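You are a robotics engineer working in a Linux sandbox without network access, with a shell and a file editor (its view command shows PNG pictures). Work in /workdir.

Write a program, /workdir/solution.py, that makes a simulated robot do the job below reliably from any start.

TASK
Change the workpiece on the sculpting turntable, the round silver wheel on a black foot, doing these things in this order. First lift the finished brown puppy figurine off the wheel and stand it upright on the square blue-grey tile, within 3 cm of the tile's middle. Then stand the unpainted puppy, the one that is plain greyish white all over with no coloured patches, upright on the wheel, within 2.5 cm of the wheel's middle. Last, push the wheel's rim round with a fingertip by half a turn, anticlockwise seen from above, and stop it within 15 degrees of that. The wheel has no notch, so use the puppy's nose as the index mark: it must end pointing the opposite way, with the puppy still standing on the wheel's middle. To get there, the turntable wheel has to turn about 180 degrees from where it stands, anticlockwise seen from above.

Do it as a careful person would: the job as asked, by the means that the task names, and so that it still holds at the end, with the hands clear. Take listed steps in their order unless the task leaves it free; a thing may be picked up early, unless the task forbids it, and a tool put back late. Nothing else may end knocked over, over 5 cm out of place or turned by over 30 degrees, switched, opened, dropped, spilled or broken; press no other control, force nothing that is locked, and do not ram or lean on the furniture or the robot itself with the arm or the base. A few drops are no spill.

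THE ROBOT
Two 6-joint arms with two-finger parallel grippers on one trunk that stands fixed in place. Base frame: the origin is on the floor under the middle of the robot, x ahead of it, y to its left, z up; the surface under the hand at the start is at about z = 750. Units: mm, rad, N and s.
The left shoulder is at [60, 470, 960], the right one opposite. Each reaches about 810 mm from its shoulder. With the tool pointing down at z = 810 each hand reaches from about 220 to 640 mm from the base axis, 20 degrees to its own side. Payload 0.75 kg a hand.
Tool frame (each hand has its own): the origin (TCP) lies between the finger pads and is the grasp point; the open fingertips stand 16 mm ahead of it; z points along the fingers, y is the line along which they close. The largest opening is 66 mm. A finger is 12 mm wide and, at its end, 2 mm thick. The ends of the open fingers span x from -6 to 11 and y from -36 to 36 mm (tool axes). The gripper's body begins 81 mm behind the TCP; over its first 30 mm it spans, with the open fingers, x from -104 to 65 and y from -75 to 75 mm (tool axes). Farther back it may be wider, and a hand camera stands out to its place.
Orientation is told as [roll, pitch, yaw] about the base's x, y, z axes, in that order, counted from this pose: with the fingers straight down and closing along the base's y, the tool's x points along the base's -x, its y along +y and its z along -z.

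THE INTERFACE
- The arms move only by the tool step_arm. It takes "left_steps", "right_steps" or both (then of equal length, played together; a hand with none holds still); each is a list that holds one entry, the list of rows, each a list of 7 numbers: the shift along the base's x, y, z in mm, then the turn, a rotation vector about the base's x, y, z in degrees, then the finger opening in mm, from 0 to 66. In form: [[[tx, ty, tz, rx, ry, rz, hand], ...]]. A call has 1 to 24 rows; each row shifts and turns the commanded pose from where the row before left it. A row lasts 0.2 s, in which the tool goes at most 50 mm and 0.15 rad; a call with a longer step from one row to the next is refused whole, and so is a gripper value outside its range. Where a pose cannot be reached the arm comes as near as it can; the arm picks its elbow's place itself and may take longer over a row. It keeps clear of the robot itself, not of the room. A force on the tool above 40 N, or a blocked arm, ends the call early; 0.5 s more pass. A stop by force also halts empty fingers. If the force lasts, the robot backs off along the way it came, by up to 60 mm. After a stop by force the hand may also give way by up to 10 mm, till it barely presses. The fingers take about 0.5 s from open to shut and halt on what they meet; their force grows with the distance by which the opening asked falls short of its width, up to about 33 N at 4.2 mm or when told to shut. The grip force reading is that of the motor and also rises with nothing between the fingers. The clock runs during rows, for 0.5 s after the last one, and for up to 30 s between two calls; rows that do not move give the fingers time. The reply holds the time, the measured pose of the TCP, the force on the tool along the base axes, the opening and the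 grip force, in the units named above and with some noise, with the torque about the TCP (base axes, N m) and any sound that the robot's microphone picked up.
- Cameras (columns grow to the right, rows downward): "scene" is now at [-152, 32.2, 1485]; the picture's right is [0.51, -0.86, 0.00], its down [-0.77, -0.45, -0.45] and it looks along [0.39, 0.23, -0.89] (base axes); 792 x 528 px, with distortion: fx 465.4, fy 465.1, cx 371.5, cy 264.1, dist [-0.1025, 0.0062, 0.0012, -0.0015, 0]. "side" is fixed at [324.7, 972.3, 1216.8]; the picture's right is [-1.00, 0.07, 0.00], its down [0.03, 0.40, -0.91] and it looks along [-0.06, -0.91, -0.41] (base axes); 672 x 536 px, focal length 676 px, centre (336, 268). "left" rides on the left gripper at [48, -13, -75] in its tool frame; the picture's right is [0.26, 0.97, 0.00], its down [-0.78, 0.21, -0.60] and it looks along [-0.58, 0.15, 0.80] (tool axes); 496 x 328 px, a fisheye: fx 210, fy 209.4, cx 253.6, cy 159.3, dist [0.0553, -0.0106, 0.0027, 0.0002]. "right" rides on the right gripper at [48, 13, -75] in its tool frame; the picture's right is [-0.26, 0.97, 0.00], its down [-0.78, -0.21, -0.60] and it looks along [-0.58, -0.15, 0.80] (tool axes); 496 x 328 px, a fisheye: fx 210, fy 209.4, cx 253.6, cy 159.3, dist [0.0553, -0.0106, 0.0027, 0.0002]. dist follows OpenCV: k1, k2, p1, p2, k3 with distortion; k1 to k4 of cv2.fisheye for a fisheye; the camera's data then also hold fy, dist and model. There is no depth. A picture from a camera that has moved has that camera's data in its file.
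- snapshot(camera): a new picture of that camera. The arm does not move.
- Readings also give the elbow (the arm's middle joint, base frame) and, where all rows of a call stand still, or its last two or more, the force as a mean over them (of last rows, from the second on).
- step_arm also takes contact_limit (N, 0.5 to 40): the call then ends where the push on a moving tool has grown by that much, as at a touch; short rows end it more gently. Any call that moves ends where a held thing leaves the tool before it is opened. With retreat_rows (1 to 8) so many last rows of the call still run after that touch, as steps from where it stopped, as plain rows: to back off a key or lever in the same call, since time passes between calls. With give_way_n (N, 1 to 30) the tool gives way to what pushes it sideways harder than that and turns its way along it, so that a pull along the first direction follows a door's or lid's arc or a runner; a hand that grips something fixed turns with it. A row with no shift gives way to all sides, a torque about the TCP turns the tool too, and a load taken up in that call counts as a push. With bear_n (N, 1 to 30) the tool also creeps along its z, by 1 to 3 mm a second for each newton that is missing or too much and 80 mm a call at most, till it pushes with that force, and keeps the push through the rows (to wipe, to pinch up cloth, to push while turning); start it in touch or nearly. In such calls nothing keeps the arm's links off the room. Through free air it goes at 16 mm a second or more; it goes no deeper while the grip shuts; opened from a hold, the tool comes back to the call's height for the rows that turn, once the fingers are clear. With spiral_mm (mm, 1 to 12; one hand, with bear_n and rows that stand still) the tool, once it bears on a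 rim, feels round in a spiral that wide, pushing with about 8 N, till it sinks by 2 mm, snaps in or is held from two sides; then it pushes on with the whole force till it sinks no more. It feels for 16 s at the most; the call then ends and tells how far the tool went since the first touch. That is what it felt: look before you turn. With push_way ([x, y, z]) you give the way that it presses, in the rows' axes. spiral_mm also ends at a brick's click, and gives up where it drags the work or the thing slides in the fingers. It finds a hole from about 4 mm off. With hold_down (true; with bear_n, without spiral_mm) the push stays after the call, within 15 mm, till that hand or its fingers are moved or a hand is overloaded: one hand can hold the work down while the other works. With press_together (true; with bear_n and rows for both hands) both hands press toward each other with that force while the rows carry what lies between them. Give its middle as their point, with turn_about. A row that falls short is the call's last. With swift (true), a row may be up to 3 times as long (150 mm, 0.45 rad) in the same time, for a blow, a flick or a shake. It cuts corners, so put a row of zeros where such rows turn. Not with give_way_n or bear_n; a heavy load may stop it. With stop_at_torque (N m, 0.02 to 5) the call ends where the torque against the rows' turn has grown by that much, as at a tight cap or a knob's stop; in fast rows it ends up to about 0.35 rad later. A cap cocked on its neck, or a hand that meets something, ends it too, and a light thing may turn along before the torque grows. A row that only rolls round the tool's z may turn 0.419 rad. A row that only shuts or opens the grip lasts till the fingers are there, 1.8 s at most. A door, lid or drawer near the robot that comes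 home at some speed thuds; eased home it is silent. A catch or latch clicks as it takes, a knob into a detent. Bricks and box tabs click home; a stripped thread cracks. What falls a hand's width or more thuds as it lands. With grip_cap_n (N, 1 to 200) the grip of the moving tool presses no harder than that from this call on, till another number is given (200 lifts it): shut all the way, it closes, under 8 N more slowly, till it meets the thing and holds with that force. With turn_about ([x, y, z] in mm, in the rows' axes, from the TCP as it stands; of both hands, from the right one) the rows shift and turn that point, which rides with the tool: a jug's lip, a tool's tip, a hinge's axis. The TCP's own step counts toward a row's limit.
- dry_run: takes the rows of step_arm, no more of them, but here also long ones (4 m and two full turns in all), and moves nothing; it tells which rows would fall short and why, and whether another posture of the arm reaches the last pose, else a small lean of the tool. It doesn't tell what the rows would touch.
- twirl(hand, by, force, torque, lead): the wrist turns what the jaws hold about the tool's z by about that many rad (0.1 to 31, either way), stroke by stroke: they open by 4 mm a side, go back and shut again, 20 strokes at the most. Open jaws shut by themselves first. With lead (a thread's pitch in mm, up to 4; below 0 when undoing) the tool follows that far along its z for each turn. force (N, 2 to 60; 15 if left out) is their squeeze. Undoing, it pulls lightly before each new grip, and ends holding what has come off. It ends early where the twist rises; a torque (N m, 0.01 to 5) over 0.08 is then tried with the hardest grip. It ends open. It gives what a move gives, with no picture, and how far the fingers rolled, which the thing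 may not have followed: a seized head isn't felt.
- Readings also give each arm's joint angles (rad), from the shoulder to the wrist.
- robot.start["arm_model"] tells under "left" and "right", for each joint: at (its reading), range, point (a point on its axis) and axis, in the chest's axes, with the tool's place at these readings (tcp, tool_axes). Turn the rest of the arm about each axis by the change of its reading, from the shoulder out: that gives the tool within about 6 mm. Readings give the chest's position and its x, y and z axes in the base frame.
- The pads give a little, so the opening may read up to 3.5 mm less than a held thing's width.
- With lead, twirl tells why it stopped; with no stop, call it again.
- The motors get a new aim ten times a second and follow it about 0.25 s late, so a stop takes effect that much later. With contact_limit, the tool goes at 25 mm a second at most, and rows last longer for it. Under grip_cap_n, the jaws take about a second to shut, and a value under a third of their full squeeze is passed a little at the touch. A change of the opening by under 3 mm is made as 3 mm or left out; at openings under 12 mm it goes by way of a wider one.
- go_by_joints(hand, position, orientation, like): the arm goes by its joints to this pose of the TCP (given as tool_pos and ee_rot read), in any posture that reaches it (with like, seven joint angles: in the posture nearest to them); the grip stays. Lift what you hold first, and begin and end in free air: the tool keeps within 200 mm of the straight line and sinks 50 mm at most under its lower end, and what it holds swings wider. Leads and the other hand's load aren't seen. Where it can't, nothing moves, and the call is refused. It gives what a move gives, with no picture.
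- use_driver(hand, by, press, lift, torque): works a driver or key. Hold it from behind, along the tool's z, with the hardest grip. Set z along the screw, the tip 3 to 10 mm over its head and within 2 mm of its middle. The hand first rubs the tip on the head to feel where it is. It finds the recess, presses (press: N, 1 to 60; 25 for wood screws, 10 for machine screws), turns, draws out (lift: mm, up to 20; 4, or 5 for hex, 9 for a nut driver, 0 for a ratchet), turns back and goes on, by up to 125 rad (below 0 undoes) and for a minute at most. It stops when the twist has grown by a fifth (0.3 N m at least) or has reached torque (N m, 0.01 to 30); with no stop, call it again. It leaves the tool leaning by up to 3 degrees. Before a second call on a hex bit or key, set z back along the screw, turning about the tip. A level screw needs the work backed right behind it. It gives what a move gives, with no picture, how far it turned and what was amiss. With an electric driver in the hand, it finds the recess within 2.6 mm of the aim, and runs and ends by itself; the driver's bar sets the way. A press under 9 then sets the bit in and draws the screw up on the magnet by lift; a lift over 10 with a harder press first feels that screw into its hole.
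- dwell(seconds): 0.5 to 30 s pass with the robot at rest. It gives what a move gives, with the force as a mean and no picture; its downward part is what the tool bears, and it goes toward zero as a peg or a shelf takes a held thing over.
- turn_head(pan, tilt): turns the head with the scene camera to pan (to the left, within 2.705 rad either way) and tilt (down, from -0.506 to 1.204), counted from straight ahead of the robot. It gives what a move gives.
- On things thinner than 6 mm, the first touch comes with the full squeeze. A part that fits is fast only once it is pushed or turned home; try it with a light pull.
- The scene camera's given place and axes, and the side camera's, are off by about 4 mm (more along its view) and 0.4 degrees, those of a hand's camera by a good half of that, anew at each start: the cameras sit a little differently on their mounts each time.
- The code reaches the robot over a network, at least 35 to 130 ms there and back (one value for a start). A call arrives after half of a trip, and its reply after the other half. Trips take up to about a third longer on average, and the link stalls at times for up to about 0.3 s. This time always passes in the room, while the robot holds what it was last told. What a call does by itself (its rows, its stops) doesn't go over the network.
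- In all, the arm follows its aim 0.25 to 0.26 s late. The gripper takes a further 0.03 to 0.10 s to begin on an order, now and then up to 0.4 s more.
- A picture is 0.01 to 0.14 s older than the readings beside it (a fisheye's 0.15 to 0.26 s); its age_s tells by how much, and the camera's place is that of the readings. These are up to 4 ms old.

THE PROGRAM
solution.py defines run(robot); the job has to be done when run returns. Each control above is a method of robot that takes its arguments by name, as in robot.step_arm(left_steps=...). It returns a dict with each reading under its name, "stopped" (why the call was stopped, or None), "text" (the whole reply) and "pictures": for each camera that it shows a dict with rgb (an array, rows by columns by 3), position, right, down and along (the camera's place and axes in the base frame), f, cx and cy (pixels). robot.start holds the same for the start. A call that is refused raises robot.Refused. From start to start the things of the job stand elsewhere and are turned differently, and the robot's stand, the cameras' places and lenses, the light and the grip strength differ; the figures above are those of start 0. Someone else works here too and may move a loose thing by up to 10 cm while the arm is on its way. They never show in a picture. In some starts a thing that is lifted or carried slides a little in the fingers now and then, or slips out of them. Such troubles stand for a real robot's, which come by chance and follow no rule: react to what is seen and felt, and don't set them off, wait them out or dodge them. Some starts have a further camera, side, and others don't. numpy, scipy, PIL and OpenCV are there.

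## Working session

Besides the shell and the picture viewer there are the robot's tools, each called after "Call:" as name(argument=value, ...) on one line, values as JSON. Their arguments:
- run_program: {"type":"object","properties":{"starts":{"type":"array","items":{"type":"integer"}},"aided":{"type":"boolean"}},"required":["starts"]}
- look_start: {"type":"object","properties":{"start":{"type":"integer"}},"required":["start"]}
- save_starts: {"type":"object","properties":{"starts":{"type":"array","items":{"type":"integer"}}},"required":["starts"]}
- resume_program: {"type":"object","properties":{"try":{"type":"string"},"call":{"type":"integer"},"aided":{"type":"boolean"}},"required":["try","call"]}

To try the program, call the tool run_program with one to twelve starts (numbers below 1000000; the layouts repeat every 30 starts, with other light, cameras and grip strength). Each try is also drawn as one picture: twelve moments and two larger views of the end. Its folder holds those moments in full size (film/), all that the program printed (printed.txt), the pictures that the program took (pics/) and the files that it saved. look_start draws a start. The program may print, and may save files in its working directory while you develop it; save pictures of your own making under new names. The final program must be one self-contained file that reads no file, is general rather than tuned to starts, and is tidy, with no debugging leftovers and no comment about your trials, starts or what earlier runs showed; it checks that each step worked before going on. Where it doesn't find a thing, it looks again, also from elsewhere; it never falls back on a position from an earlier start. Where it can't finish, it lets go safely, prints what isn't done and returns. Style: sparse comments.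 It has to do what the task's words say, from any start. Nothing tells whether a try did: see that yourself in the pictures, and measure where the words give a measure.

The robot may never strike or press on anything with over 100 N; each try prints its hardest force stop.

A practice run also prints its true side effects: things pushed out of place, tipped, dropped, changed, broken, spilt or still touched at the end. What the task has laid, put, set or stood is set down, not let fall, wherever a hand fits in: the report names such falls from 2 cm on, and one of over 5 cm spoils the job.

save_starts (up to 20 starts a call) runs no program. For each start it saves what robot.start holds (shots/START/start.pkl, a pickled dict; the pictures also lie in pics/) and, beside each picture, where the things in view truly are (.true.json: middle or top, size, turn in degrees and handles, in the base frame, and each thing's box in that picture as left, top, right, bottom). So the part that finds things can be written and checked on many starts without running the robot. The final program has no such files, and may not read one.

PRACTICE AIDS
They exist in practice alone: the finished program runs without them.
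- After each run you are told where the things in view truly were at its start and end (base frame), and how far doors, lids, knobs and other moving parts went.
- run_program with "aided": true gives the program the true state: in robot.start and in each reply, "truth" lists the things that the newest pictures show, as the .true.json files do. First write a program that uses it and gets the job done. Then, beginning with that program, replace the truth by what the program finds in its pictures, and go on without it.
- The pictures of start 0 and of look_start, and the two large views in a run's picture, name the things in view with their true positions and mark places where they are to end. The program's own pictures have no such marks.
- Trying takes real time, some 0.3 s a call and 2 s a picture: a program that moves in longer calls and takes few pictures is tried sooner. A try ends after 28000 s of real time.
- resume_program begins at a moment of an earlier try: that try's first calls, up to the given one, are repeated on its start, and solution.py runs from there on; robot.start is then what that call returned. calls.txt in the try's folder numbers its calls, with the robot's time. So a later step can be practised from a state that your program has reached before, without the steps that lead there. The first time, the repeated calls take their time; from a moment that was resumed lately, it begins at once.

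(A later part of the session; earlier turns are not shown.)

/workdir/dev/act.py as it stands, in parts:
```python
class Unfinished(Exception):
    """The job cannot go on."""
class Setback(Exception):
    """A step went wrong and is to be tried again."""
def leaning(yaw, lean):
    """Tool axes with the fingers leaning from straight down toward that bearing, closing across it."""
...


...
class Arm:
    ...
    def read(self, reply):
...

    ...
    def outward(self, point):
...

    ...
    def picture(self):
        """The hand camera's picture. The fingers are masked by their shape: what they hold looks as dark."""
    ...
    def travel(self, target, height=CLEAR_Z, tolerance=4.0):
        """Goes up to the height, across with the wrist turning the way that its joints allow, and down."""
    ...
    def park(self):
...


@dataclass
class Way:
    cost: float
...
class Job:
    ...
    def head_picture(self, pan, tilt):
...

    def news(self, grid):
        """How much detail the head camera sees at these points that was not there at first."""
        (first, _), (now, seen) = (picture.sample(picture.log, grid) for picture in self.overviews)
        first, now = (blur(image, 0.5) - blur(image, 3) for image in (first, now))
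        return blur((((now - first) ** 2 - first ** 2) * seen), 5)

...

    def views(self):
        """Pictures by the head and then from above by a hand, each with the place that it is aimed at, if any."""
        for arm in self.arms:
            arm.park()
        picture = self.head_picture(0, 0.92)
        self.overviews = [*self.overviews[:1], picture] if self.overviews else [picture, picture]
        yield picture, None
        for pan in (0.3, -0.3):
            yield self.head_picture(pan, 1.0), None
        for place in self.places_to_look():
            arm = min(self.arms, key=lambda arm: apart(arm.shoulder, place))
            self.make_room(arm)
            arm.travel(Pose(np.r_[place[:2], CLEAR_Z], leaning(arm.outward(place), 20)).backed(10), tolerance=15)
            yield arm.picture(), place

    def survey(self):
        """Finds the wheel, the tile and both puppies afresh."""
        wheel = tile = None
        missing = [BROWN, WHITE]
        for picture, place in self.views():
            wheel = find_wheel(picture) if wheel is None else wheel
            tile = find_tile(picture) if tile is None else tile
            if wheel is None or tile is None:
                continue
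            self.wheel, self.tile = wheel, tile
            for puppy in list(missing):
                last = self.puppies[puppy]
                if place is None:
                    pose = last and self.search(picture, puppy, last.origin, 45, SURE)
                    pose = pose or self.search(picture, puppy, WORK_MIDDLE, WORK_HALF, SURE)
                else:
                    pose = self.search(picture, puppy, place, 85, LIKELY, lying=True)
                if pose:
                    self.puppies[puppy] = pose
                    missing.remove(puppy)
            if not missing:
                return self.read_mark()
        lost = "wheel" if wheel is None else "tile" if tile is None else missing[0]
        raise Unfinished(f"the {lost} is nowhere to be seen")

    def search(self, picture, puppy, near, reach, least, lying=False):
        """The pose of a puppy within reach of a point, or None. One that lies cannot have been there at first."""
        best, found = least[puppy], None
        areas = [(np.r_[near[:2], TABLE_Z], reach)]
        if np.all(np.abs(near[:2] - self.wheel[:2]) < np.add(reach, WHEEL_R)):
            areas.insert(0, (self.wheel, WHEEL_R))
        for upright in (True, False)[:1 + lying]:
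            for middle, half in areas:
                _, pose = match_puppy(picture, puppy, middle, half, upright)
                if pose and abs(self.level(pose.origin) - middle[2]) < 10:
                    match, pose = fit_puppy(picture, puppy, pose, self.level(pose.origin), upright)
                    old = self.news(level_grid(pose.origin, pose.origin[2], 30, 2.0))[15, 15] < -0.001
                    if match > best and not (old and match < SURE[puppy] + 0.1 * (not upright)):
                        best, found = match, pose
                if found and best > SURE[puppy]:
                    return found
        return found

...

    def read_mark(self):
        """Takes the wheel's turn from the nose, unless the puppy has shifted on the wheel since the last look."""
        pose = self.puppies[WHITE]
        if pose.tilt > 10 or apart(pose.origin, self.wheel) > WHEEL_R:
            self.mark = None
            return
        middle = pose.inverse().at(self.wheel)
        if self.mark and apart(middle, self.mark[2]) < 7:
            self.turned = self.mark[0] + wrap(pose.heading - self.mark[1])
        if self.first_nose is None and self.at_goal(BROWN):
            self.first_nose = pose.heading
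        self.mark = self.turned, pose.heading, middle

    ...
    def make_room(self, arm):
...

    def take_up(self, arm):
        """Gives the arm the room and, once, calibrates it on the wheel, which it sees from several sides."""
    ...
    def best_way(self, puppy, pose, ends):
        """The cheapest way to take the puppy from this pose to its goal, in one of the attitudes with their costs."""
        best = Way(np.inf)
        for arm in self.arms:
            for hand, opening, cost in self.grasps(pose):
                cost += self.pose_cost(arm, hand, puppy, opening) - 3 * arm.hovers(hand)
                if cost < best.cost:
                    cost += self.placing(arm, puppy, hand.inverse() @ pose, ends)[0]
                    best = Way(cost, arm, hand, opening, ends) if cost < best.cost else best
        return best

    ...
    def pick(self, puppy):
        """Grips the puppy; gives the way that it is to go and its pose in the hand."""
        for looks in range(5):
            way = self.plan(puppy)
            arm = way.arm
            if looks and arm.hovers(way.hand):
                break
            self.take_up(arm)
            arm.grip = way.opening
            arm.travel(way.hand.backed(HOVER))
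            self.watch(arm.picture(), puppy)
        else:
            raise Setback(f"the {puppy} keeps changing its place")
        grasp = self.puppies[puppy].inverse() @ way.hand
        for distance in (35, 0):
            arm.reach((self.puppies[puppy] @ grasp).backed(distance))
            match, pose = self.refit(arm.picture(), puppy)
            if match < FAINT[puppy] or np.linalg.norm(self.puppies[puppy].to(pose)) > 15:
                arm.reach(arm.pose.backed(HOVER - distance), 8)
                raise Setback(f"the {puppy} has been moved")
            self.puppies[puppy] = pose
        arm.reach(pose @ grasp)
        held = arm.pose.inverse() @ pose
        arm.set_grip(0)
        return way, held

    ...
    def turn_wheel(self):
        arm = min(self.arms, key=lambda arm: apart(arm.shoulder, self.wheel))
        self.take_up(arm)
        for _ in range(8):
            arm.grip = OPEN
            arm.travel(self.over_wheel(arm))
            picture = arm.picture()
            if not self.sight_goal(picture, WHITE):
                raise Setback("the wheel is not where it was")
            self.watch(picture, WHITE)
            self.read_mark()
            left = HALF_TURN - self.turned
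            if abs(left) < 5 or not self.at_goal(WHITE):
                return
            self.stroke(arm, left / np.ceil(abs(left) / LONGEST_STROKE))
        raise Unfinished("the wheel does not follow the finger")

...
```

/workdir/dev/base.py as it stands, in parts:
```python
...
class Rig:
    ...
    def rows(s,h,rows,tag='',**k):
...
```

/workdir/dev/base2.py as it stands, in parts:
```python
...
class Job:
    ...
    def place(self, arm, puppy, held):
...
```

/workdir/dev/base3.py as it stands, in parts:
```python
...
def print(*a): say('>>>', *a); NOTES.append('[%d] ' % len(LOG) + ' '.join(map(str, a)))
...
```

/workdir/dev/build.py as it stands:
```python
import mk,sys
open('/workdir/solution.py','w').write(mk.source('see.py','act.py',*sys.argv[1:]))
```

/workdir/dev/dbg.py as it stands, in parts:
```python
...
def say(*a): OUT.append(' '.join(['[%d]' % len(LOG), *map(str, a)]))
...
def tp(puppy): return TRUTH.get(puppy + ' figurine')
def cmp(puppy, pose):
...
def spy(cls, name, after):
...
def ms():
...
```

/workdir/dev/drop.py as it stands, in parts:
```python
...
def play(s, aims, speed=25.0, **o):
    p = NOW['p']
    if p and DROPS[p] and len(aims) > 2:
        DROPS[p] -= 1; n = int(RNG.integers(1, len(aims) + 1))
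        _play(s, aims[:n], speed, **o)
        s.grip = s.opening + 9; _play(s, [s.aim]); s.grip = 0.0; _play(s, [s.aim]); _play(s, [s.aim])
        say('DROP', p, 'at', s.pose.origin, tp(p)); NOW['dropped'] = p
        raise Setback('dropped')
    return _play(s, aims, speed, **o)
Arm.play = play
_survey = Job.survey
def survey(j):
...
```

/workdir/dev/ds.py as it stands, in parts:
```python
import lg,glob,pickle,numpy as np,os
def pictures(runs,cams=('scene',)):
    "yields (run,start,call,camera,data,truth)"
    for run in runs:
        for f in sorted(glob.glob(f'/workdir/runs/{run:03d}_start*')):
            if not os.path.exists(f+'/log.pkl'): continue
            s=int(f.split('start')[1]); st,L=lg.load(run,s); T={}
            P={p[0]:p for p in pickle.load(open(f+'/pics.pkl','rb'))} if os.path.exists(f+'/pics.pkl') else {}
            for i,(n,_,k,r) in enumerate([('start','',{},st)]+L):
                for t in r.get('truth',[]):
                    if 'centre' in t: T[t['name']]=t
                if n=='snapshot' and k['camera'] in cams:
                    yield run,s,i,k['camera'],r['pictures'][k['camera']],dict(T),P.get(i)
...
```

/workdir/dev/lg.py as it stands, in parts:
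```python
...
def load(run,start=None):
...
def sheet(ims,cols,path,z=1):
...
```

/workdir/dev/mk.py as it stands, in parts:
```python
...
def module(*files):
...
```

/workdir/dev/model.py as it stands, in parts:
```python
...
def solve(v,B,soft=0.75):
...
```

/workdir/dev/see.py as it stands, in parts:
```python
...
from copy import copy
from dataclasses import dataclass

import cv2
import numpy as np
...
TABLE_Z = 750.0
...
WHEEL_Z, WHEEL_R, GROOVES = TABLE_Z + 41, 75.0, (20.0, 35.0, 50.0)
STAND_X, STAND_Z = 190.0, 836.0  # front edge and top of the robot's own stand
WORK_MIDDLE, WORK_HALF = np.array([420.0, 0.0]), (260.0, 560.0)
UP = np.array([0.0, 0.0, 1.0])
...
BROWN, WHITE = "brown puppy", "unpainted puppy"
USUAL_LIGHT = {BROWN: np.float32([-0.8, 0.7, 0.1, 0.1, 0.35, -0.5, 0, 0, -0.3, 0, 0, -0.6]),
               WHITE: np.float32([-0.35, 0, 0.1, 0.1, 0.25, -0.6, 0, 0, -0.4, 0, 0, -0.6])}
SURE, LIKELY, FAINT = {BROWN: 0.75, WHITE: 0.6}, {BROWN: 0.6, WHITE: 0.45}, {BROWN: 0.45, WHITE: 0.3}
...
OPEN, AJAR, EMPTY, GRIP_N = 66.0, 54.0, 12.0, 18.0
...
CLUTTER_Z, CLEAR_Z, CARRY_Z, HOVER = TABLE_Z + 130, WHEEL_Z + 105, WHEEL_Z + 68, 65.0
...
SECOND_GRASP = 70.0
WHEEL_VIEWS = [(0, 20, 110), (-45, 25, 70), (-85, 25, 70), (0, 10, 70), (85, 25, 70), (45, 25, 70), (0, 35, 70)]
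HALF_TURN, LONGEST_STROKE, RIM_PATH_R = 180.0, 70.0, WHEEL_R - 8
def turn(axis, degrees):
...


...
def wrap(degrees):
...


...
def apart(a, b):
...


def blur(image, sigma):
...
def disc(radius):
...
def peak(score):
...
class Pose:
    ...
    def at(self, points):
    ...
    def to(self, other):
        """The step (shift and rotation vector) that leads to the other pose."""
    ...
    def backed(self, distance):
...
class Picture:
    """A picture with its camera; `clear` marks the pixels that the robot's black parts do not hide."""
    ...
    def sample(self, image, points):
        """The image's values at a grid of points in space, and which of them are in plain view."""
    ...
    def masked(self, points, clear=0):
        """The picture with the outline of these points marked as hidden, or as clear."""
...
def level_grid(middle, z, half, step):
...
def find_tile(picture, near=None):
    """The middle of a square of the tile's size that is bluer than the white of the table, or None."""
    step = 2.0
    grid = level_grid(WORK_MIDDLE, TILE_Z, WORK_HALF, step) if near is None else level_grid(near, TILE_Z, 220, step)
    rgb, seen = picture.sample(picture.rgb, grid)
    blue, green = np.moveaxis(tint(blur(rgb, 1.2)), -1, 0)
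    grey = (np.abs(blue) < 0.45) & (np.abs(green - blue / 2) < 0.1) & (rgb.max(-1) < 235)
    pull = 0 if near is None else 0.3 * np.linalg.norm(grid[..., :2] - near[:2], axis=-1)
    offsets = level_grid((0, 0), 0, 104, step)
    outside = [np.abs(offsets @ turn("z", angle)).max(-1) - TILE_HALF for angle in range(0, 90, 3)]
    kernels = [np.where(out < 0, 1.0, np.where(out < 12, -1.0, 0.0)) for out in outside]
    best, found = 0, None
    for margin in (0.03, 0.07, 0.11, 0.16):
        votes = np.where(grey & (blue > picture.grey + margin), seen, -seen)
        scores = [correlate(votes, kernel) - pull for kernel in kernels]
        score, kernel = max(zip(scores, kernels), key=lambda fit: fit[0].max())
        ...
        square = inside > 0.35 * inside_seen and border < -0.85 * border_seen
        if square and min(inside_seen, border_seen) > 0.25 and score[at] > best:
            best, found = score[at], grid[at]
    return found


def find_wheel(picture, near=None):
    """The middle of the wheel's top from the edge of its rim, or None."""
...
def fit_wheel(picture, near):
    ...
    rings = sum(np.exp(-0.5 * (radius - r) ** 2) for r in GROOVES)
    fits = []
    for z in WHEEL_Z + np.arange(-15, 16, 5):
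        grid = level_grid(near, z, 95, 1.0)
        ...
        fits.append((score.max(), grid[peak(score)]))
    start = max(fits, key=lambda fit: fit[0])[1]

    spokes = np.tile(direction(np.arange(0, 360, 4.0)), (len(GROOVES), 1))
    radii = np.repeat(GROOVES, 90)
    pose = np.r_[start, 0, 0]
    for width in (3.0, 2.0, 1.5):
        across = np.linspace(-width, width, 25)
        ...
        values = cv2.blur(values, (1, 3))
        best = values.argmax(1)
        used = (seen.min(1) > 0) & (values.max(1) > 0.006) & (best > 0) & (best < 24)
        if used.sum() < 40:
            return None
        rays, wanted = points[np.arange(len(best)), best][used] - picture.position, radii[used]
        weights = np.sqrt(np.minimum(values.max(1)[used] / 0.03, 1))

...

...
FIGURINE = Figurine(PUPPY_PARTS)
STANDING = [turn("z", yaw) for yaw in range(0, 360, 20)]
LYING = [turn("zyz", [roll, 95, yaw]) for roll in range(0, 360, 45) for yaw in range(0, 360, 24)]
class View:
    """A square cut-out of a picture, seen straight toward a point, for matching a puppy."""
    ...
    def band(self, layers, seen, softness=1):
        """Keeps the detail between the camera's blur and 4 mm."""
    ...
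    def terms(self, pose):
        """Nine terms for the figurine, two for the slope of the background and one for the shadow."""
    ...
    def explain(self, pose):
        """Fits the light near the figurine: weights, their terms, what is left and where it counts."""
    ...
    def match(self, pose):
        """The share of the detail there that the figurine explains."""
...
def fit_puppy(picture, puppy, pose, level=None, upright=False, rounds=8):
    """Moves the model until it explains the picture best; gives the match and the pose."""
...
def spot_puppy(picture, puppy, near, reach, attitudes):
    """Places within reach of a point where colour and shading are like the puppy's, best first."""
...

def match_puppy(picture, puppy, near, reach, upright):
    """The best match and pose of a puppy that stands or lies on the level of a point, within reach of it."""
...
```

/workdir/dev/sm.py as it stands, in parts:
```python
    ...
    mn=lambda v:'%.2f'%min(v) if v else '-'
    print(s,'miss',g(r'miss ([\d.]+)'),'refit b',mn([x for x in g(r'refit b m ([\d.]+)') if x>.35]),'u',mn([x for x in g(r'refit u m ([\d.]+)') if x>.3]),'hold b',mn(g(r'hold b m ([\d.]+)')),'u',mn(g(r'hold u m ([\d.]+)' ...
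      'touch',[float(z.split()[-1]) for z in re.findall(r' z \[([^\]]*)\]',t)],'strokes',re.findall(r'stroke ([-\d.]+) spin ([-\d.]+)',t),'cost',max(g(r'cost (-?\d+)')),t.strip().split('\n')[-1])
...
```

```bash
cd /workdir/dev; cat > vf.py <<'E'
import sys,lg,mk,ds,numpy as np,cv2
S=mk.module('see.py','act.py')
np.set_printoptions(precision=2,suppress=True,linewidth=220)
# vf.py run:start:call:puppy ...
ims=[]
for a in sys.argv[1:]:
    run,s,c,pp=a.split(':'); puppy=S.BROWN if pp=='b' else S.WHITE
    _,_,_,cam,d,T,P=[x for x in ds.pictures([int(run)],('scene','left','right'),[int(s)]) if x[2]==int(c)][0]
    p=ds.picture(S,d,P); t=T[puppy+' figurine']; c=np.array(t['centre'])+[0,0,2.4]
    m,q=max((S.fit_puppy(p,puppy,S.Pose(c+[dx,dy,0],S.turn('z',t['yaw']-90)),c[2]-28,True) for dx in (-4,0,4) for dy in (-4,0,4)),key=lambda f:f[0])
    v=S.View(p,puppy,q.origin); l,A,r,z=v.explain(q); print(a,'%.2f'%m,q.origin-c,'%.1f'%S.wrap(q.heading-t['yaw']+90),l,'rms %.3f'%v.detail[z].std())
    rgb=p.sample(p.rgb,v.points)[0]; f=np.zeros_like(v.detail); f[z]=A@l
    g=lambda x:np.dstack([128+x*800]*3); R=lambda x:cv2.resize(np.float32(x),(240,240))
    ims.append(np.hstack([cv2.resize(p.rgb,(363,240),interpolation=cv2.INTER_AREA),R(rgb),R(g(v.detail)),R(g(f)),R(g((v.detail-f)*z))]))
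lg.sheet(ims,1,'a.png')
E
python - <<'E'
s=open('ds.py').read()
s=s.replace("def pictures(runs,cams=('scene',)):","def pictures(runs,cams=('scene',),starts=None):").replace("s=int(f.split('start')[1]); st,L","s=int(f.split('start')[1])\n            if starts and s not in starts: continue\n            st,L")
open('ds.py','w').write(s)
E
python vf.py 14:19:89:u 14:19:93:u 14:18:150:u 12:0:225:u
```

```text
14:19:89:u 0.54 [-2.9 -3.3  0. ] -0.4 [-0.12  0.    0.09  0.1   0.06 -0.57  0.07 -0.17  0.03  0.05  0.15 -0.51] rms 0.058
14:19:93:u 0.81 [1.15 3.11 0.  ] 0.1 [-0.43  0.   -0.01  0.3   0.36 -0.42  0.01 -0.31 -0.26  0.21 -0.26 -0.4 ] rms 0.056
14:18:150:u 0.60 [1.62 1.8  0.  ] 3.2 [-0.41  0.    0.05  0.18  0.38 -0.18  0.16 -0.28 -0.4  -0.08  0.13 -0.81] rms 0.066
12:0:225:u 0.46 [-0.18 -3.84  0.  ] 1.0 [-0.31  0.    0.    0.12  0.19 -0.74  0.22 -0.36 -0.2  -0.27  0.27 -1.02] rms 0.133
```

View /workdir/dev/a.png

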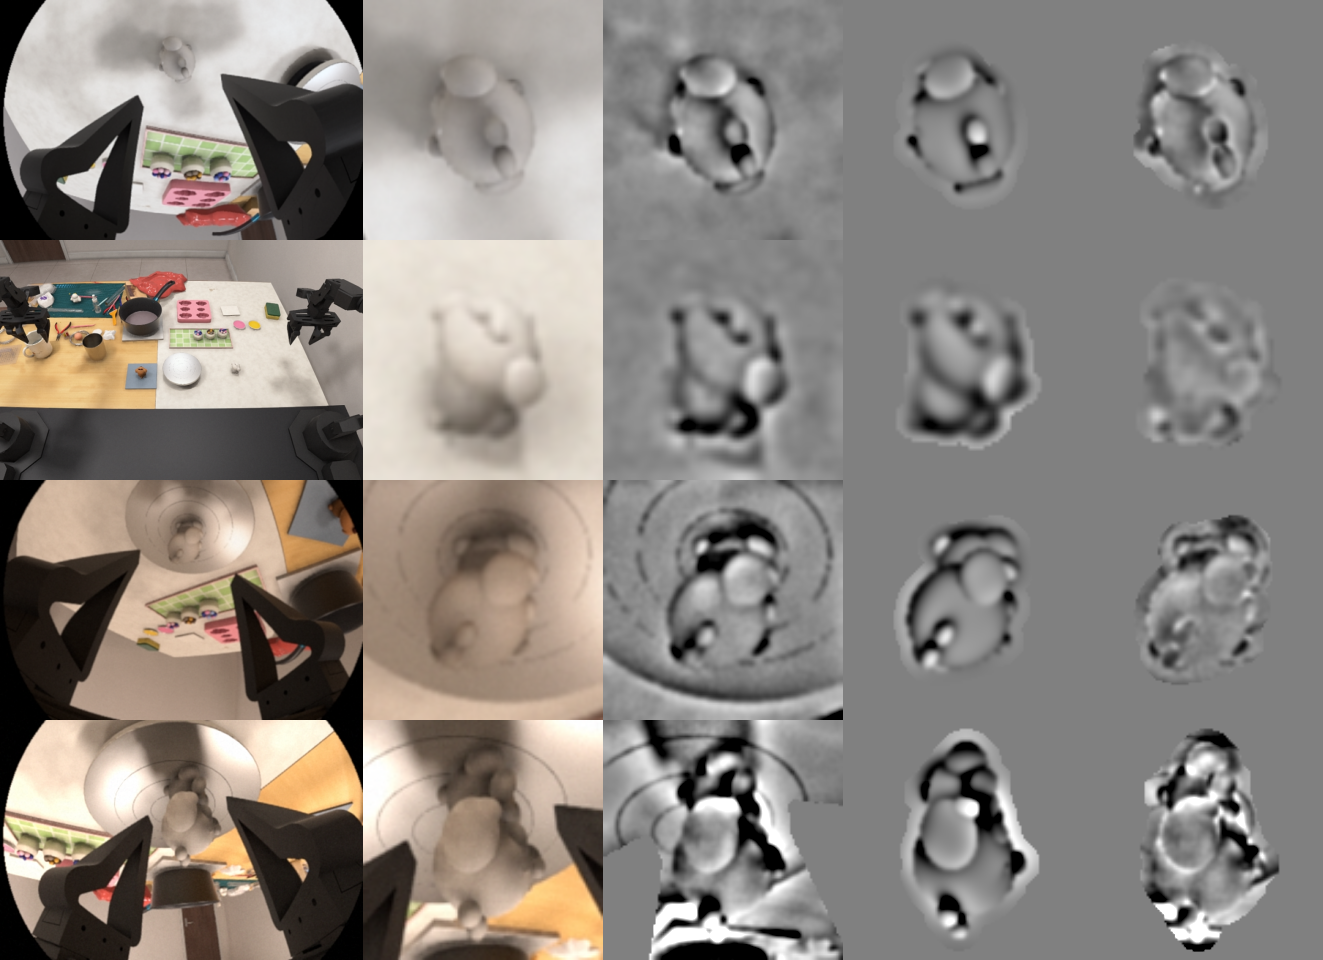

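```bash
cd /workdir/dev; cat > mkset.py <<'E'
import mk,ds,lg,numpy as np,pickle
S=mk.module('see.py','act.py')
pos=[];neg=[];rng=np.random.default_rng(1); cnt={}
for run,s,i,cam,d,T,P in ds.pictures([12,13,14],('scene','left','right')):
    if cam!='scene' and (P is None or P[4]<45): continue
    p=ds.picture(S,d,P)
    tr={q:T[q+' figurine'] for q in (S.BROWN,S.WHITE)}
    for q,t in tr.items():
        c=np.array(t['centre'],float); dist=np.linalg.norm(c-p.position)
        if cam=='scene' or not 110<dist<230 or c[2]>825: continue
        g=S.level_grid(c,c[2],24,4.)
        if p.sample(p.log,g)[1].mean()<0.9: continue
        key=(run,s,q,t['tilt']>10,round(c[2]/10),cam); cnt[key]=cnt.get(key,0)+1
        if cnt[key]<=(1 if q==S.BROWN and t['tilt']<10 else 3): pos.append(((run,s,i,cam),d,P,q,t))
    if cam!='scene' and rng.random()<0.15:
        hand=S.Pose(*P[2]); at=hand.origin+rng.normal(0,70,3); at[2]=750
        if at[0]>250: neg.append(((run,s,i,cam),d,P,at,tr,np.r_[T['turntable wheel']['centre'][:2],791.],np.r_[T['grey work tile']['centre'][:2],756.]))
print(len(pos),len(neg),sum(x[3]==S.WHITE for x in pos),sum(x[4]['tilt']>10 for x in pos))
pickle.dump((pos,neg),open('set.pkl','wb'))
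E
python mkset.py
cat > bench.py <<'E'
import mk,ds,numpy as np,pickle,sys,time
from multiprocessing import Pool
import cv2; cv2.setNumThreads(1)
S=mk.module('see.py','act.py')
pos,neg=pickle.load(open('set.pkl','rb'))
def one(k):
    tag,d,P,q,t=pos[k]; p=ds.picture(S,d,P); c=np.array(t['centre'],float); rng=np.random.default_rng(k)
    level=min((750,756,791),key=lambda z:abs(z-c[2]+(26 if t['tilt']<10 else 15)))
    m,pose=S.match_puppy(p,q,np.r_[c[:2]+rng.uniform(-20,20,2),level],45,t['tilt']<10)
    ok=pose is not None and S.apart(pose.origin,c)<16 and (t['tilt']>10 or abs(S.wrap(pose.heading-t['yaw']+90))<8)
    return tag,q[0],t['tilt']>10,ok,m
if __name__=='__main__':
    t=time.time()
    with Pool(2) as pool: R=pool.map(one,range(len(pos)))
    for q in 'bu':
        for ly in (False,True):
            r=[x for x in R if x[1]==q and x[2]==ly]
            if r: print(q,ly,len(r),'ok',sum(x[3] for x in r),np.percentile([x[4] for x in r if x[3]],[0,5,25,50]).round(2),'bad',[(x[0],round(x[4],2)) for x in r if not x[3]])
    print(time.time()-t)
E
OMP_NUM_THREADS=1 OPENBLAS_NUM_THREADS=1 python bench.py
```

```text
96 60 72 5
b False 19 ok 19 [0.68 0.76 0.83 0.86] bad []
b True 5 ok 5 [0.71 0.71 0.73 0.75] bad []
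u False 72 ok 72 [0.52 0.55 0.64 0.67] bad []
98.96627879142761
```

```bash
cd /workdir/dev; python - <<'E'
s=open('act.py').read()
a=s.index('    def news(self'); b=s.index('    def views(self')
s=s[:a]+'''    def unchanged(self, point):
        """Whether the head camera sees the same thing there as at first."""
        first, now = (View(picture, WHITE, point, 25).detail for picture in self.overviews)
        return ((now - first) ** 2).sum() < 0.4 * (now ** 2).sum()

    def places_to_look(self):
        """Where something new has turned up on the table, and then all over it."""
        grid = level_grid(WORK_MIDDLE, TABLE_Z + 20, np.multiply(WORK_HALF, 0.85), 2.0)
        (first, _), (now, seen) = (picture.sample(picture.log, grid) for picture in self.overviews)
        first, now = (blur(image, 0.5) - blur(image, 3) for image in (first, now))
        news = blur(((now - first) ** 2 - first ** 2) * seen, 5)
        for _ in range(3):
            at = peak(news)
            if news[at] > 0.001:
                yield grid[at]
            news[np.linalg.norm(grid - grid[at], axis=-1) < 70] = 0
        yield from (np.array([x, y, TABLE_Z]) for x in (265, 430) for y in (80, 240, 400, -80, -240, -400))

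'''+s[b:]
s=s.replace('''                    old = self.news(level_grid(pose.origin, pose.origin[2], 30, 2.0))[15, 15] < -0.001
                    if match > best and not (old and match < SURE[puppy] + 0.1 * (not upright)):
''','''                    last = self.puppies[puppy]
                    doubtful = last and apart(pose.origin, last.origin) > 30 and (match < SURE[puppy] or not upright)
                    if match > best and not (doubtful and self.unchanged(pose.origin)):
''')
s=s.replace('"""The pose of a puppy within reach of a point, or None. One that lies cannot have been there at first."""','"""The pose of a puppy within reach of a point, or None. It cannot have come to where nothing has changed."""')
open('act.py','w').write(s)
E
cat > benchn.py <<'E'
import mk,ds,numpy as np,pickle,sys,time
from multiprocessing import Pool
import cv2; cv2.setNumThreads(1)
S=mk.module('see.py','act.py')
np.set_printoptions(precision=0,suppress=True)
pos,neg=pickle.load(open('set.pkl','rb'))
def one(k):
    tag,d,P,at,tr,wheel,tile=neg[k]; p=ds.picture(S,d,P); out=[]
    for q in (S.BROWN,S.WHITE):
        for up in (True,False):
            near=wheel if k%3==0 else at
            m,pose=S.match_puppy(p,q,near,75,up)
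            if pose is None or S.apart(pose.origin,tr[q]['centre'])<45: continue
            o=[S.apart(pose.origin,t['centre'])<50 for t in tr.values()]
            out.append((q[0],up,round(m,2),tag[:3],pose.origin-wheel,'other' if any(o) else ''))
    return out
if __name__=='__main__':
    with Pool(2) as pool: R=sum(pool.map(one,range(len(neg))),[])
    for q in 'bu':
        for up in (True,False):
            r=sorted([x for x in R if x[0]==q and x[1]==up],key=lambda x:-x[2])
            print(q,up,len(r),*[x[2:] for x in r[:6]],sep='\n   ')
E
OMP_NUM_THREADS=1 OPENBLAS_NUM_THREADS=1 timeout 570 python benchn.py
```

```text
b
   True
   11
   (0.53, (13, 11, 19), array([-170.,  135.,  -13.]), '')
   (0.39, (14, 11, 90), array([66., 84., 28.]), '')
   (0.38, (13, 14, 119), array([-23.,  53.,  28.]), '')
   (0.36, (14, 11, 9), array([ -9., -49., -13.]), 'other')
   (0.35, (14, 14, 76), array([-20.,  47.,  28.]), '')
   (0.33, (14, 17, 23), array([121., 119., -13.]), '')
b
   False
   13
   (0.49, (14, 11, 90), array([83., 75., 16.]), '')
   (0.48, (13, 14, 104), array([-33., 108., -17.]), '')
   (0.44, (13, 11, 19), array([-86., 152., -17.]), '')
   (0.42, (12, 0, 158), array([29., 54., 19.]), '')
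   (0.41, (13, 14, 258), array([ 216., -130.,  -23.]), '')
   (0.39, (14, 14, 76), array([-18.,  58.,  24.]), '')
u
   True
   47
   (0.57, (13, 13, 107), array([-20., -92., -13.]), '')
   (0.57, (13, 14, 119), array([-30., -47.,  28.]), '')
   (0.56, (14, 11, 68), array([-88.,  21., -13.]), '')
   (0.56, (14, 14, 76), array([ 38., -27.,  28.]), '')
   (0.55, (13, 11, 19), array([-86.,  22., -13.]), '')
   (0.51, (13, 14, 35), array([-62.,  -0., -13.]), '')
u
   False
   47
   (0.76, (14, 16, 82), array([  6., -82., -19.]), '')
   (0.66, (13, 14, 119), array([-44., -31.,  22.]), '')
   (0.62, (13, 11, 19), array([-93.,  24., -19.]), '')
   (0.61, (14, 11, 90), array([ 33., -51.,  22.]), '')
   (0.58, (13, 11, 48), array([-173.,   75.,  -20.]), '')
   (0.58, (13, 14, 35), array([-70.,  -3., -23.]), '')
```

```bash
cd /workdir/dev; cat > fits.py <<'E'
import mk,ds,numpy as np,pickle,sys,time
from multiprocessing import Pool
import cv2; cv2.setNumThreads(1)
S=mk.module('see.py','act.py')
pos,neg=pickle.load(open('set.pkl','rb'))
def P1(k):
    tag,d,P,q,t=pos[k]; p=ds.picture(S,d,P); c=np.array(t['centre'],float)
    level=min((750,756,791),key=lambda z:abs(z-c[2]+(26 if t['tilt']<10 else 15)))
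    m,pose=S.match_puppy(p,q,np.r_[c[:2],level],20,t['tilt']<10)
    return [(True,tag,d,P,q,t['tilt']<10,m,(pose.origin,pose.axes))] if pose else []
def N1(k):
    tag,d,P,at,tr,wheel,tile=neg[k]; p=ds.picture(S,d,P); out=[]
    for q in (S.BROWN,S.WHITE):
        for up in (True,False):
            m,pose=S.match_puppy(p,q,wheel if k%3==0 else at,75,up)
            if pose is None or S.apart(pose.origin,tr[q]['centre'])<45: continue
            out.append((False,tag,d,P,q,up,m,(pose.origin,pose.axes)))
    return out
if __name__=='__main__':
    with Pool(2) as pool: R=sum(pool.map(P1,range(len(pos))),[])+sum(pool.map(N1,range(len(neg))),[])
    pickle.dump(R,open('fits.pkl','wb'))
E
OMP_NUM_THREADS=1 OPENBLAS_NUM_THREADS=1 timeout 570 python fits.py
cat > sc.py <<'E'
import mk,ds,numpy as np,pickle,cv2
S=mk.module('see.py','act.py')
R=pickle.load(open('fits.pkl','rb')); rows=[]
def scores(v,pose):
    light,a,rest,zone=v.explain(pose); y=v.detail[zone]; o={'A':v.match(pose)}
    U=S.USUAL_LIGHT[v.puppy]; terms=v.terms(pose)
    usual=v.band(terms@U,v.seen)[...,0]
    for name,sig,fl in (('B',4,0.02),('B2',2.5,0.02),('B3',4,0.04)):
        w=1/np.sqrt(S.blur(v.detail**2+usual**2*(name!='B3'),sig/v.step)+fl**2)[zone]; w/=w.mean()
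        aw,yw=a*w[:,None],y*w
        l=np.linalg.solve(aw.T@aw+.3*np.eye(12),aw.T@yw+.3*U)
        o[name]=1-((yw-aw@l)**2).sum()/(yw**2).sum()
        if name=='B':
            base=aw[:,[0,2,3,4,9,10,11]]; lb=np.linalg.lstsq(base,yw,rcond=None)[0]
            o['P']=1-((yw-aw@l)**2).sum()/((yw-base@lb)**2).sum()
    inner=cv2.erode(np.uint8(terms[...,0]),S.disc(2/v.step))[zone]>0
    f=a@light
    o['C']=np.corrcoef(f[inner],y[inner])[0,1]
    o['D']=np.corrcoef(usual[zone][inner],y[inner])[0,1]
    return o
for true,tag,d,P,q,up,m,pose in R:
    p=ds.picture(S,d,P); pose=S.Pose(*pose); rows.append((true,q[0],up,scores(S.View(p,q,pose.origin),pose)))
for q in 'ub':
  for k in rows[0][3]:
    g=lambda t,up=None:np.sort([r[3][k] for r in rows if r[0]==t and r[1]==q and up in (None,r[2])]).round(2)
    print(q,k,'pos',g(True)[:4],np.median(g(True)),'neg up',g(False,True)[-3:],'lying',g(False,False)[-3:])
E
python sc.py
```

```text
u A pos [0.52 0.53 0.54 0.55] 0.67 neg up [0.56 0.57 0.57] lying [0.62 0.66 0.76]
u B pos [0.35 0.41 0.43 0.44] 0.61 neg up [0.4  0.4  0.48] lying [0.57 0.57 0.6 ]
u P pos [0.1  0.12 0.12 0.14] 0.27 neg up [0.11 0.12 0.17] lying [0.18 0.18 0.19]
u B2 pos [0.32 0.35 0.37 0.38] 0.58 neg up [0.35 0.37 0.41] lying [0.54 0.55 0.56]
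u B3 pos [0.32 0.4  0.43 0.45] 0.62 neg up [0.4  0.41 0.42] lying [0.5  0.54 0.55]
u C pos [0.7  0.7  0.71 0.72] 0.84 neg up [0.84 0.85 0.91] lying [0.87 0.88 0.91]
u D pos [0.52 0.55 0.57 0.61] 0.71 neg up [0.54 0.56 0.59] lying [0.64 0.67 0.69]
b A pos [0.68 0.71 0.73 0.74] 0.845 neg up [0.38 0.39 0.53] lying [0.44 0.48 0.49]
b B pos [0.64 0.64 0.64 0.65] 0.795 neg up [0.2  0.23 0.36] lying [0.33 0.38 0.45]
b P pos [0.33 0.39 0.42 0.45] 0.53 neg up [0.14 0.14 0.29] lying [0.23 0.28 0.28]
b B2 pos [0.6  0.62 0.62 0.65] 0.775 neg up [0.21 0.28 0.3 ] lying [0.35 0.37 0.43]
b B3 pos [0.65 0.66 0.66 0.67] 0.8 neg up [0.27 0.31 0.32] lying [0.25 0.3  0.32]
b C pos [0.83 0.83 0.83 0.84] 0.93 neg up [0.8  0.8  0.83] lying [0.76 0.76 0.85]
b D pos [0.75 0.78 0.79 0.8 ] 0.91 neg up [0.62 0.65 0.71] lying [0.47 0.48 0.49]
```

```bash
cd /workdir/dev; cat > benchs.py <<'E'
import mk,ds,numpy as np,pickle,sys,time
from multiprocessing import Pool
import cv2; cv2.setNumThreads(1)
S=mk.module('see.py','act.py')
np.set_printoptions(precision=0,suppress=True)
D=[];seen=set()
for run,s,i,cam,d,T,P in ds.pictures([7,12,14]):
    key=(s,)+tuple(round(T[q+' figurine']['centre'][2]/10) for q in (S.BROWN,S.WHITE))
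    if key not in seen: seen.add(key); D.append((run,s,i,d,T))
def one(k):
    run,s,i,d,T=D[k]; p=S.Picture(d); out=[]; wheel=np.r_[T['turntable wheel']['centre'][:2],791.]
    for q in (S.BROWN,S.WHITE):
        t=T[q+' figurine']; c=np.array(t['centre'],float)
        if t['tilt']>10: continue
        level=min((750,756,791),key=lambda z:abs(z-c[2]+26))
        m,pose=S.match_puppy(p,q,np.r_[c[:2],level],45,True)
        out.append((q[0],True,round(m,2),(run,s,i),level,pose and round(S.wrap(pose.heading-t['yaw']+90))))
        if k%2: continue
        p2=p.masked(pose.at(S.FIGURINE.skin))
        for near,reach in ((wheel,75),(np.r_[S.WORK_MIDDLE,750],S.WORK_HALF)):
            m,ps=S.match_puppy(p2,q,near,reach,True)
            if ps: out.append((q[0],False,round(m,2),(run,s,i),ps.origin-wheel))
    return out
if __name__=='__main__':
    with Pool(2) as pool: R=sum(pool.map(one,range(len(D))),[])
    for q in 'bu':
        for t in (True,False):
            r=sorted([x for x in R if x[0]==q and x[1]==t],key=lambda x:x[2] if t else -x[2])
            print(q,t,len(r),*[x[2:] for x in r[:5]],sep='\n   ')
    print('max heading err',max(abs(x[5]) for x in R if x[1]))
E
OMP_NUM_THREADS=1 OPENBLAS_NUM_THREADS=1 timeout 570 python benchs.py
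```

```text
b
   True
   47
   (0.78, (14, 18, 73), 756, -2)
   (0.78, (14, 18, 131), 756, -2)
   (0.79, (14, 16, 62), 756, 0)
   (0.79, (14, 16, 142), 756, 1)
   (0.8, (14, 12, 64), 756, 1)
b
   False
   24
   (0.73, (14, 16, 62), array([129., 485., -13.]))
   (0.72, (14, 14, 60), array([231., 500., -13.]))
   (0.72, (14, 3, 126), array([ 76., 474., -13.]))
   (0.67, (14, 11, 4), array([117., 491., -13.]))
   (0.67, (14, 12, 64), array([291., 295., -13.]))
u
   True
   46
   (0.64, (7, 0, 5), 750, 2)
   (0.64, (12, 0, 61), 750, 2)
   (0.65, (7, 2, 5), 750, -1)
   (0.68, (14, 13, 112), 791, -1)
   (0.69, (14, 18, 73), 750, -1)
u
   False
   48
   (0.51, (12, 1, 152), array([-67., -50.,  28.]))
   (0.5, (12, 1, 152), array([-38., -57., -13.]))
   (0.48, (14, 16, 62), array([-60.,  44.,  28.]))
   (0.48, (14, 16, 62), array([-34.,  50., -13.]))
   (0.47, (14, 14, 60), array([-68.,  47.,  28.]))
max heading err 3
```

```bash
cd /workdir/dev; python - <<'E'
s=open('see.py').read()
a=s.index('def match_puppy')
s=s[:a]+'''def match_puppy(picture, puppy, near, reach, attitudes):
    """The best match and pose of a puppy that rests on the level of a point, within reach of it."""
    upright = attitudes[0][2, 2] > 0.99
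    tried, fits = [], []
    for score, pose in spot_puppy(picture, puppy, near, reach, attitudes):
        steps = [other.to(pose) for other in tried]
        if score > 0.15 and all(np.linalg.norm(s[:3]) > 20 or np.linalg.norm(s[3:]) > 35 for s in steps):
            tried.append(pose)
            match, pose = fit_puppy(picture, puppy, pose, near[2], upright, rounds=4)
            fits.append((match + 0.5 * score, pose))
        if len(tried) == 8:
            break
    return fit_puppy(picture, puppy, best(fits)[1], near[2], upright) if fits else (0.0, None)
'''
s=s.replace('''@dataclass
class Pose:''','''def best(fits):
    return max(fits, key=lambda fit: fit[0], default=(0.0, None))


@dataclass
class Pose:''')
s=s.replace("    start = max(fits, key=lambda fit: fit[0])[1]\n","").replace("    pose = np.r_[start, 0, 0]\n","    pose = np.r_[best(fits)[1], 0, 0]\n")
s=s.replace("""        best = values.argmax(1)
        used = (seen.min(1) > 0) & (values.max(1) > 0.006) & (best > 0) & (best < 24)""","""        darkest = values.argmax(1)
        used = (seen.min(1) > 0) & (values.max(1) > 0.006) & (darkest > 0) & (darkest < 24)""").replace("points[np.arange(len(best)), best][used]","points[np.arange(len(darkest)), darkest][used]")
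s=s.replace("    best, found = 0, None\n    for margin","    fits = []\n    for margin").replace("""        if square and min(inside_seen, border_seen) > 0.25 and score[at] > best:
            best, found = score[at], grid[at]
    return found
""","""        if square and min(inside_seen, border_seen) > 0.25:
            fits.append((score[at], grid[at]))
    return best(fits)[1]
""")
s=s.replace("WORK_MIDDLE, WORK_HALF = np.array([420.0, 0.0]), (260.0, 560.0)","WORK_MIDDLE, WORK_HALF, PUPPY_HALF = np.array([420.0, 0.0]), (260.0, 560.0), (220.0, 470.0)")
open('see.py','w').write(s)

s=open('act.py').read()
a=s.index('    def places_to_look(self'); b=s.index('    def read_mark(self')
s=s[:a]+'''    def new_places(self):
        """Where the head camera sees something that was not there at first."""
        grid = level_grid(WORK_MIDDLE, TABLE_Z + 20, PUPPY_HALF, 2.0)
        (first, _), (now, seen) = (picture.sample(picture.log, grid) for picture in self.overviews)
        first, now = (blur(image, 0.5) - blur(image, 3) for image in (first, now))
        news = blur(((now - first) ** 2 - first ** 2) * seen, 5)
        for _ in range(3):
            at = peak(news)
            if news[at] > 0.001:
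                yield grid[at]
            news[np.linalg.norm(grid - grid[at], axis=-1) < 60] = 0

    def nearest_arm(self, place):
        return min(self.arms, key=lambda arm: apart(arm.shoulder, place))

    def look_at(self, place, yaw=0):
        """A picture by the nearer hand, from a height at which it touches nothing."""
        arm = self.nearest_arm(place)
        self.make_room(arm)
        arm.grip = OPEN
        arm.travel(Pose(np.r_[place[:2], CLUTTER_Z], leaning(arm.outward(place) + yaw, 15)).backed(10), tolerance=12)
        return arm.picture()

    def survey(self):
        """Finds the wheel, the tile and both puppies afresh: with the head camera, and else with the hands."""
        for arm in self.arms:
            arm.park()
        picture = self.head_picture(0, 0.92)
        self.overviews = [(self.overviews or [picture])[0], picture]
        by_head = chain([picture], (self.head_picture(pan, 1.0) for pan in (0.3, -0.3)))
        wheel = tile = None
        missing = [BROWN, WHITE]
        for picture in chain(by_head, map(self.look_at, SWEEP)):
            wheel = find_wheel(picture) if wheel is None else wheel
            tile = find_tile(picture) if tile is None else tile
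            if wheel is not None and tile is not None:
                self.wheel, self.tile = wheel, tile
                break
        else:
            raise Unfinished(f"the {'wheel' if wheel is None else 'tile'} is nowhere to be seen")
        for picture in chain(self.overviews[1:], by_head):
            missing = [puppy for puppy in missing if not self.find_standing(picture, puppy)]
            if not missing:
                break
        for puppy in missing:
            places = [(place, 35) for place in self.new_places()] + [(place, 85) for place in SWEEP]
            if not any(self.examine(puppy, *place) for place in places):
                raise Unfinished(f"the {puppy} is nowhere to be seen")
        self.read_mark()

    def candidates(self, picture, puppy, near, reach, attitudes):
        """Matches and poses of a puppy within reach of a point. It cannot have come to where nothing has changed."""
        last = self.puppies[puppy]
        areas = [(np.r_[near[:2], TABLE_Z], reach)]
        if np.all(np.abs(near[:2] - self.wheel[:2]) < np.add(reach, WHEEL_R)):
            areas.insert(0, (self.wheel, WHEEL_R) if np.min(reach) > WHEEL_R else (np.r_[near[:2], self.wheel[2]], reach))
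        for middle, half in areas:
            _, pose = match_puppy(picture, puppy, middle, half, attitudes)
            if pose and abs(self.level(pose.origin) - middle[2]) < 10:
                if not (last and apart(pose.origin, last.origin) > 30 and self.unchanged(pose.origin)):
                    yield self.refit(picture, puppy, pose)

    def find_standing(self, picture, puppy):
        last = self.puppies[puppy]
        for area in [(last.origin, 45)] if last else []) + [(WORK_MIDDLE, PUPPY_HALF)]:
            for match, pose in self.candidates(picture, puppy, *area, STANDING):
                if match > SURE[puppy]:
                    self.puppies[puppy] = pose
                    return True
        return False

    def examine(self, puppy, place, reach):
        """Looks for a standing or fallen puppy near a place; one pose has to fit the views from three sides."""
        if any(pose and apart(pose.origin, place) < 25 for name, pose in self.puppies.items() if name != puppy):
            return False
        self.take_up(self.nearest_arm(place))
        pictures, poses = [], []
        for yaw in (0, -45, 45):
            pictures.append(self.look_at(place, yaw))
            for attitudes in (STANDING, LYING):
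                fits = self.candidates(pictures[-1], puppy, place, reach, attitudes)
                poses += [pose for match, pose in fits if match > FAINT[puppy]]
            if not poses:
                return False
        tracks = [[self.track(picture, puppy, pose, 12) for picture in pictures] for pose in poses]
        match, pose = best((np.mean([match for match, _ in fits]), best(fits)[1]) for fits in tracks)
        if match > LIKELY[puppy]:
            self.puppies[puppy] = pose
        return match > LIKELY[puppy]

    def refit(self, picture, puppy, pose):
        return fit_puppy(picture, puppy, pose, self.level(pose.origin), pose.tilt < 10)

    def track(self, picture, puppy, pose, reach):
        """The match and the pose of a puppy that is turned about as expected, within reach of its expected place."""
        near = np.r_[pose.origin[:2], self.level(pose.origin)]
        fits = self.refit(picture, puppy, pose), match_puppy(picture, puppy, near, reach, [pose.axes])
        return best(fit for fit in fits if fit[1] and np.linalg.norm(pose.to(fit[1])[3:]) < 20)

    def watch(self, picture, puppy):
        """Updates a puppy's pose from a close picture."""
        match, pose = self.track(picture, puppy, self.puppies[puppy], 25)
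        if match < (LIKELY[puppy] + FAINT[puppy]) / 2:
            raise Setback(f"the {puppy} is not where it was")
        self.puppies[puppy] = pose

'''+s[b:]
s=s.replace("for area in [(last.origin, 45)] if last else []) +","for area in ([(last.origin, 45)] if last else []) +")
s=s.replace("match, pose = self.refit(arm.picture(), puppy)","match, pose = self.track(arm.picture(), puppy, self.puppies[puppy], 8)")
s=s.replace("arm = min(self.arms, key=lambda arm: apart(arm.shoulder, self.wheel))","arm = self.nearest_arm(self.wheel)")
s=s.replace("best = Way(np.inf)","way = Way(np.inf)").replace("if cost < best.cost:","if cost < way.cost:").replace("best = Way(cost, arm, hand, opening, ends) if cost < best.cost else best\n        return best","way = Way(cost, arm, hand, opening, ends) if cost < way.cost else way\n        return way")
open('act.py','w').write(s)
s=open('see.py').read()
s=s.replace("from dataclasses import dataclass\n","from dataclasses import dataclass\nfrom itertools import chain\n")
s=s.replace("WHEEL_VIEWS =","SWEEP = [np.array([x, y]) for x in (265.0, 430.0) for y in (80, 240, 400, -80, -240, -400)]\nWHEEL_VIEWS =")
open('see.py','w').write(s)

s=open('dbg.py').read()
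import re
s=re.sub(r"spy\(Job, 'refit'.*\nspy\(Job, 'watch'.*\n","spy(Job, 'track', lambda r, j, pic, p, e, reach: (ms(), say('track', reach, p[0], 'm %.2f' % r[0], cmp(p, r[1]))))\nspy(Job, 'examine', lambda r, j, p, place, reach: say('examine', p[0], place, reach, r, cmp(p, j.puppies[p])))\n",s)
open('dbg.py','w').write(s)
s=open('drop.py').read()
s=s[:s.index('_survey = ')].replace("say('DROP', p, 'at', s.pose.origin, tp(p))","say('DROP', p[0], 'at', s.pose.origin, tp(p)['centre'], tp(p)['tilt'])")
open('drop.py','w').write(s)
s=open('sm.py').read()
s=s.replace("refit b m","track \\d+ b m").replace("refit u m","track \\d+ u m")
open('sm.py','w').write(s)
E
python build.py dbg.py drop.py; python -m pyflakes ../solution.py 2>&1 | head
```

```text
python3.13: No module named pyflakes
```

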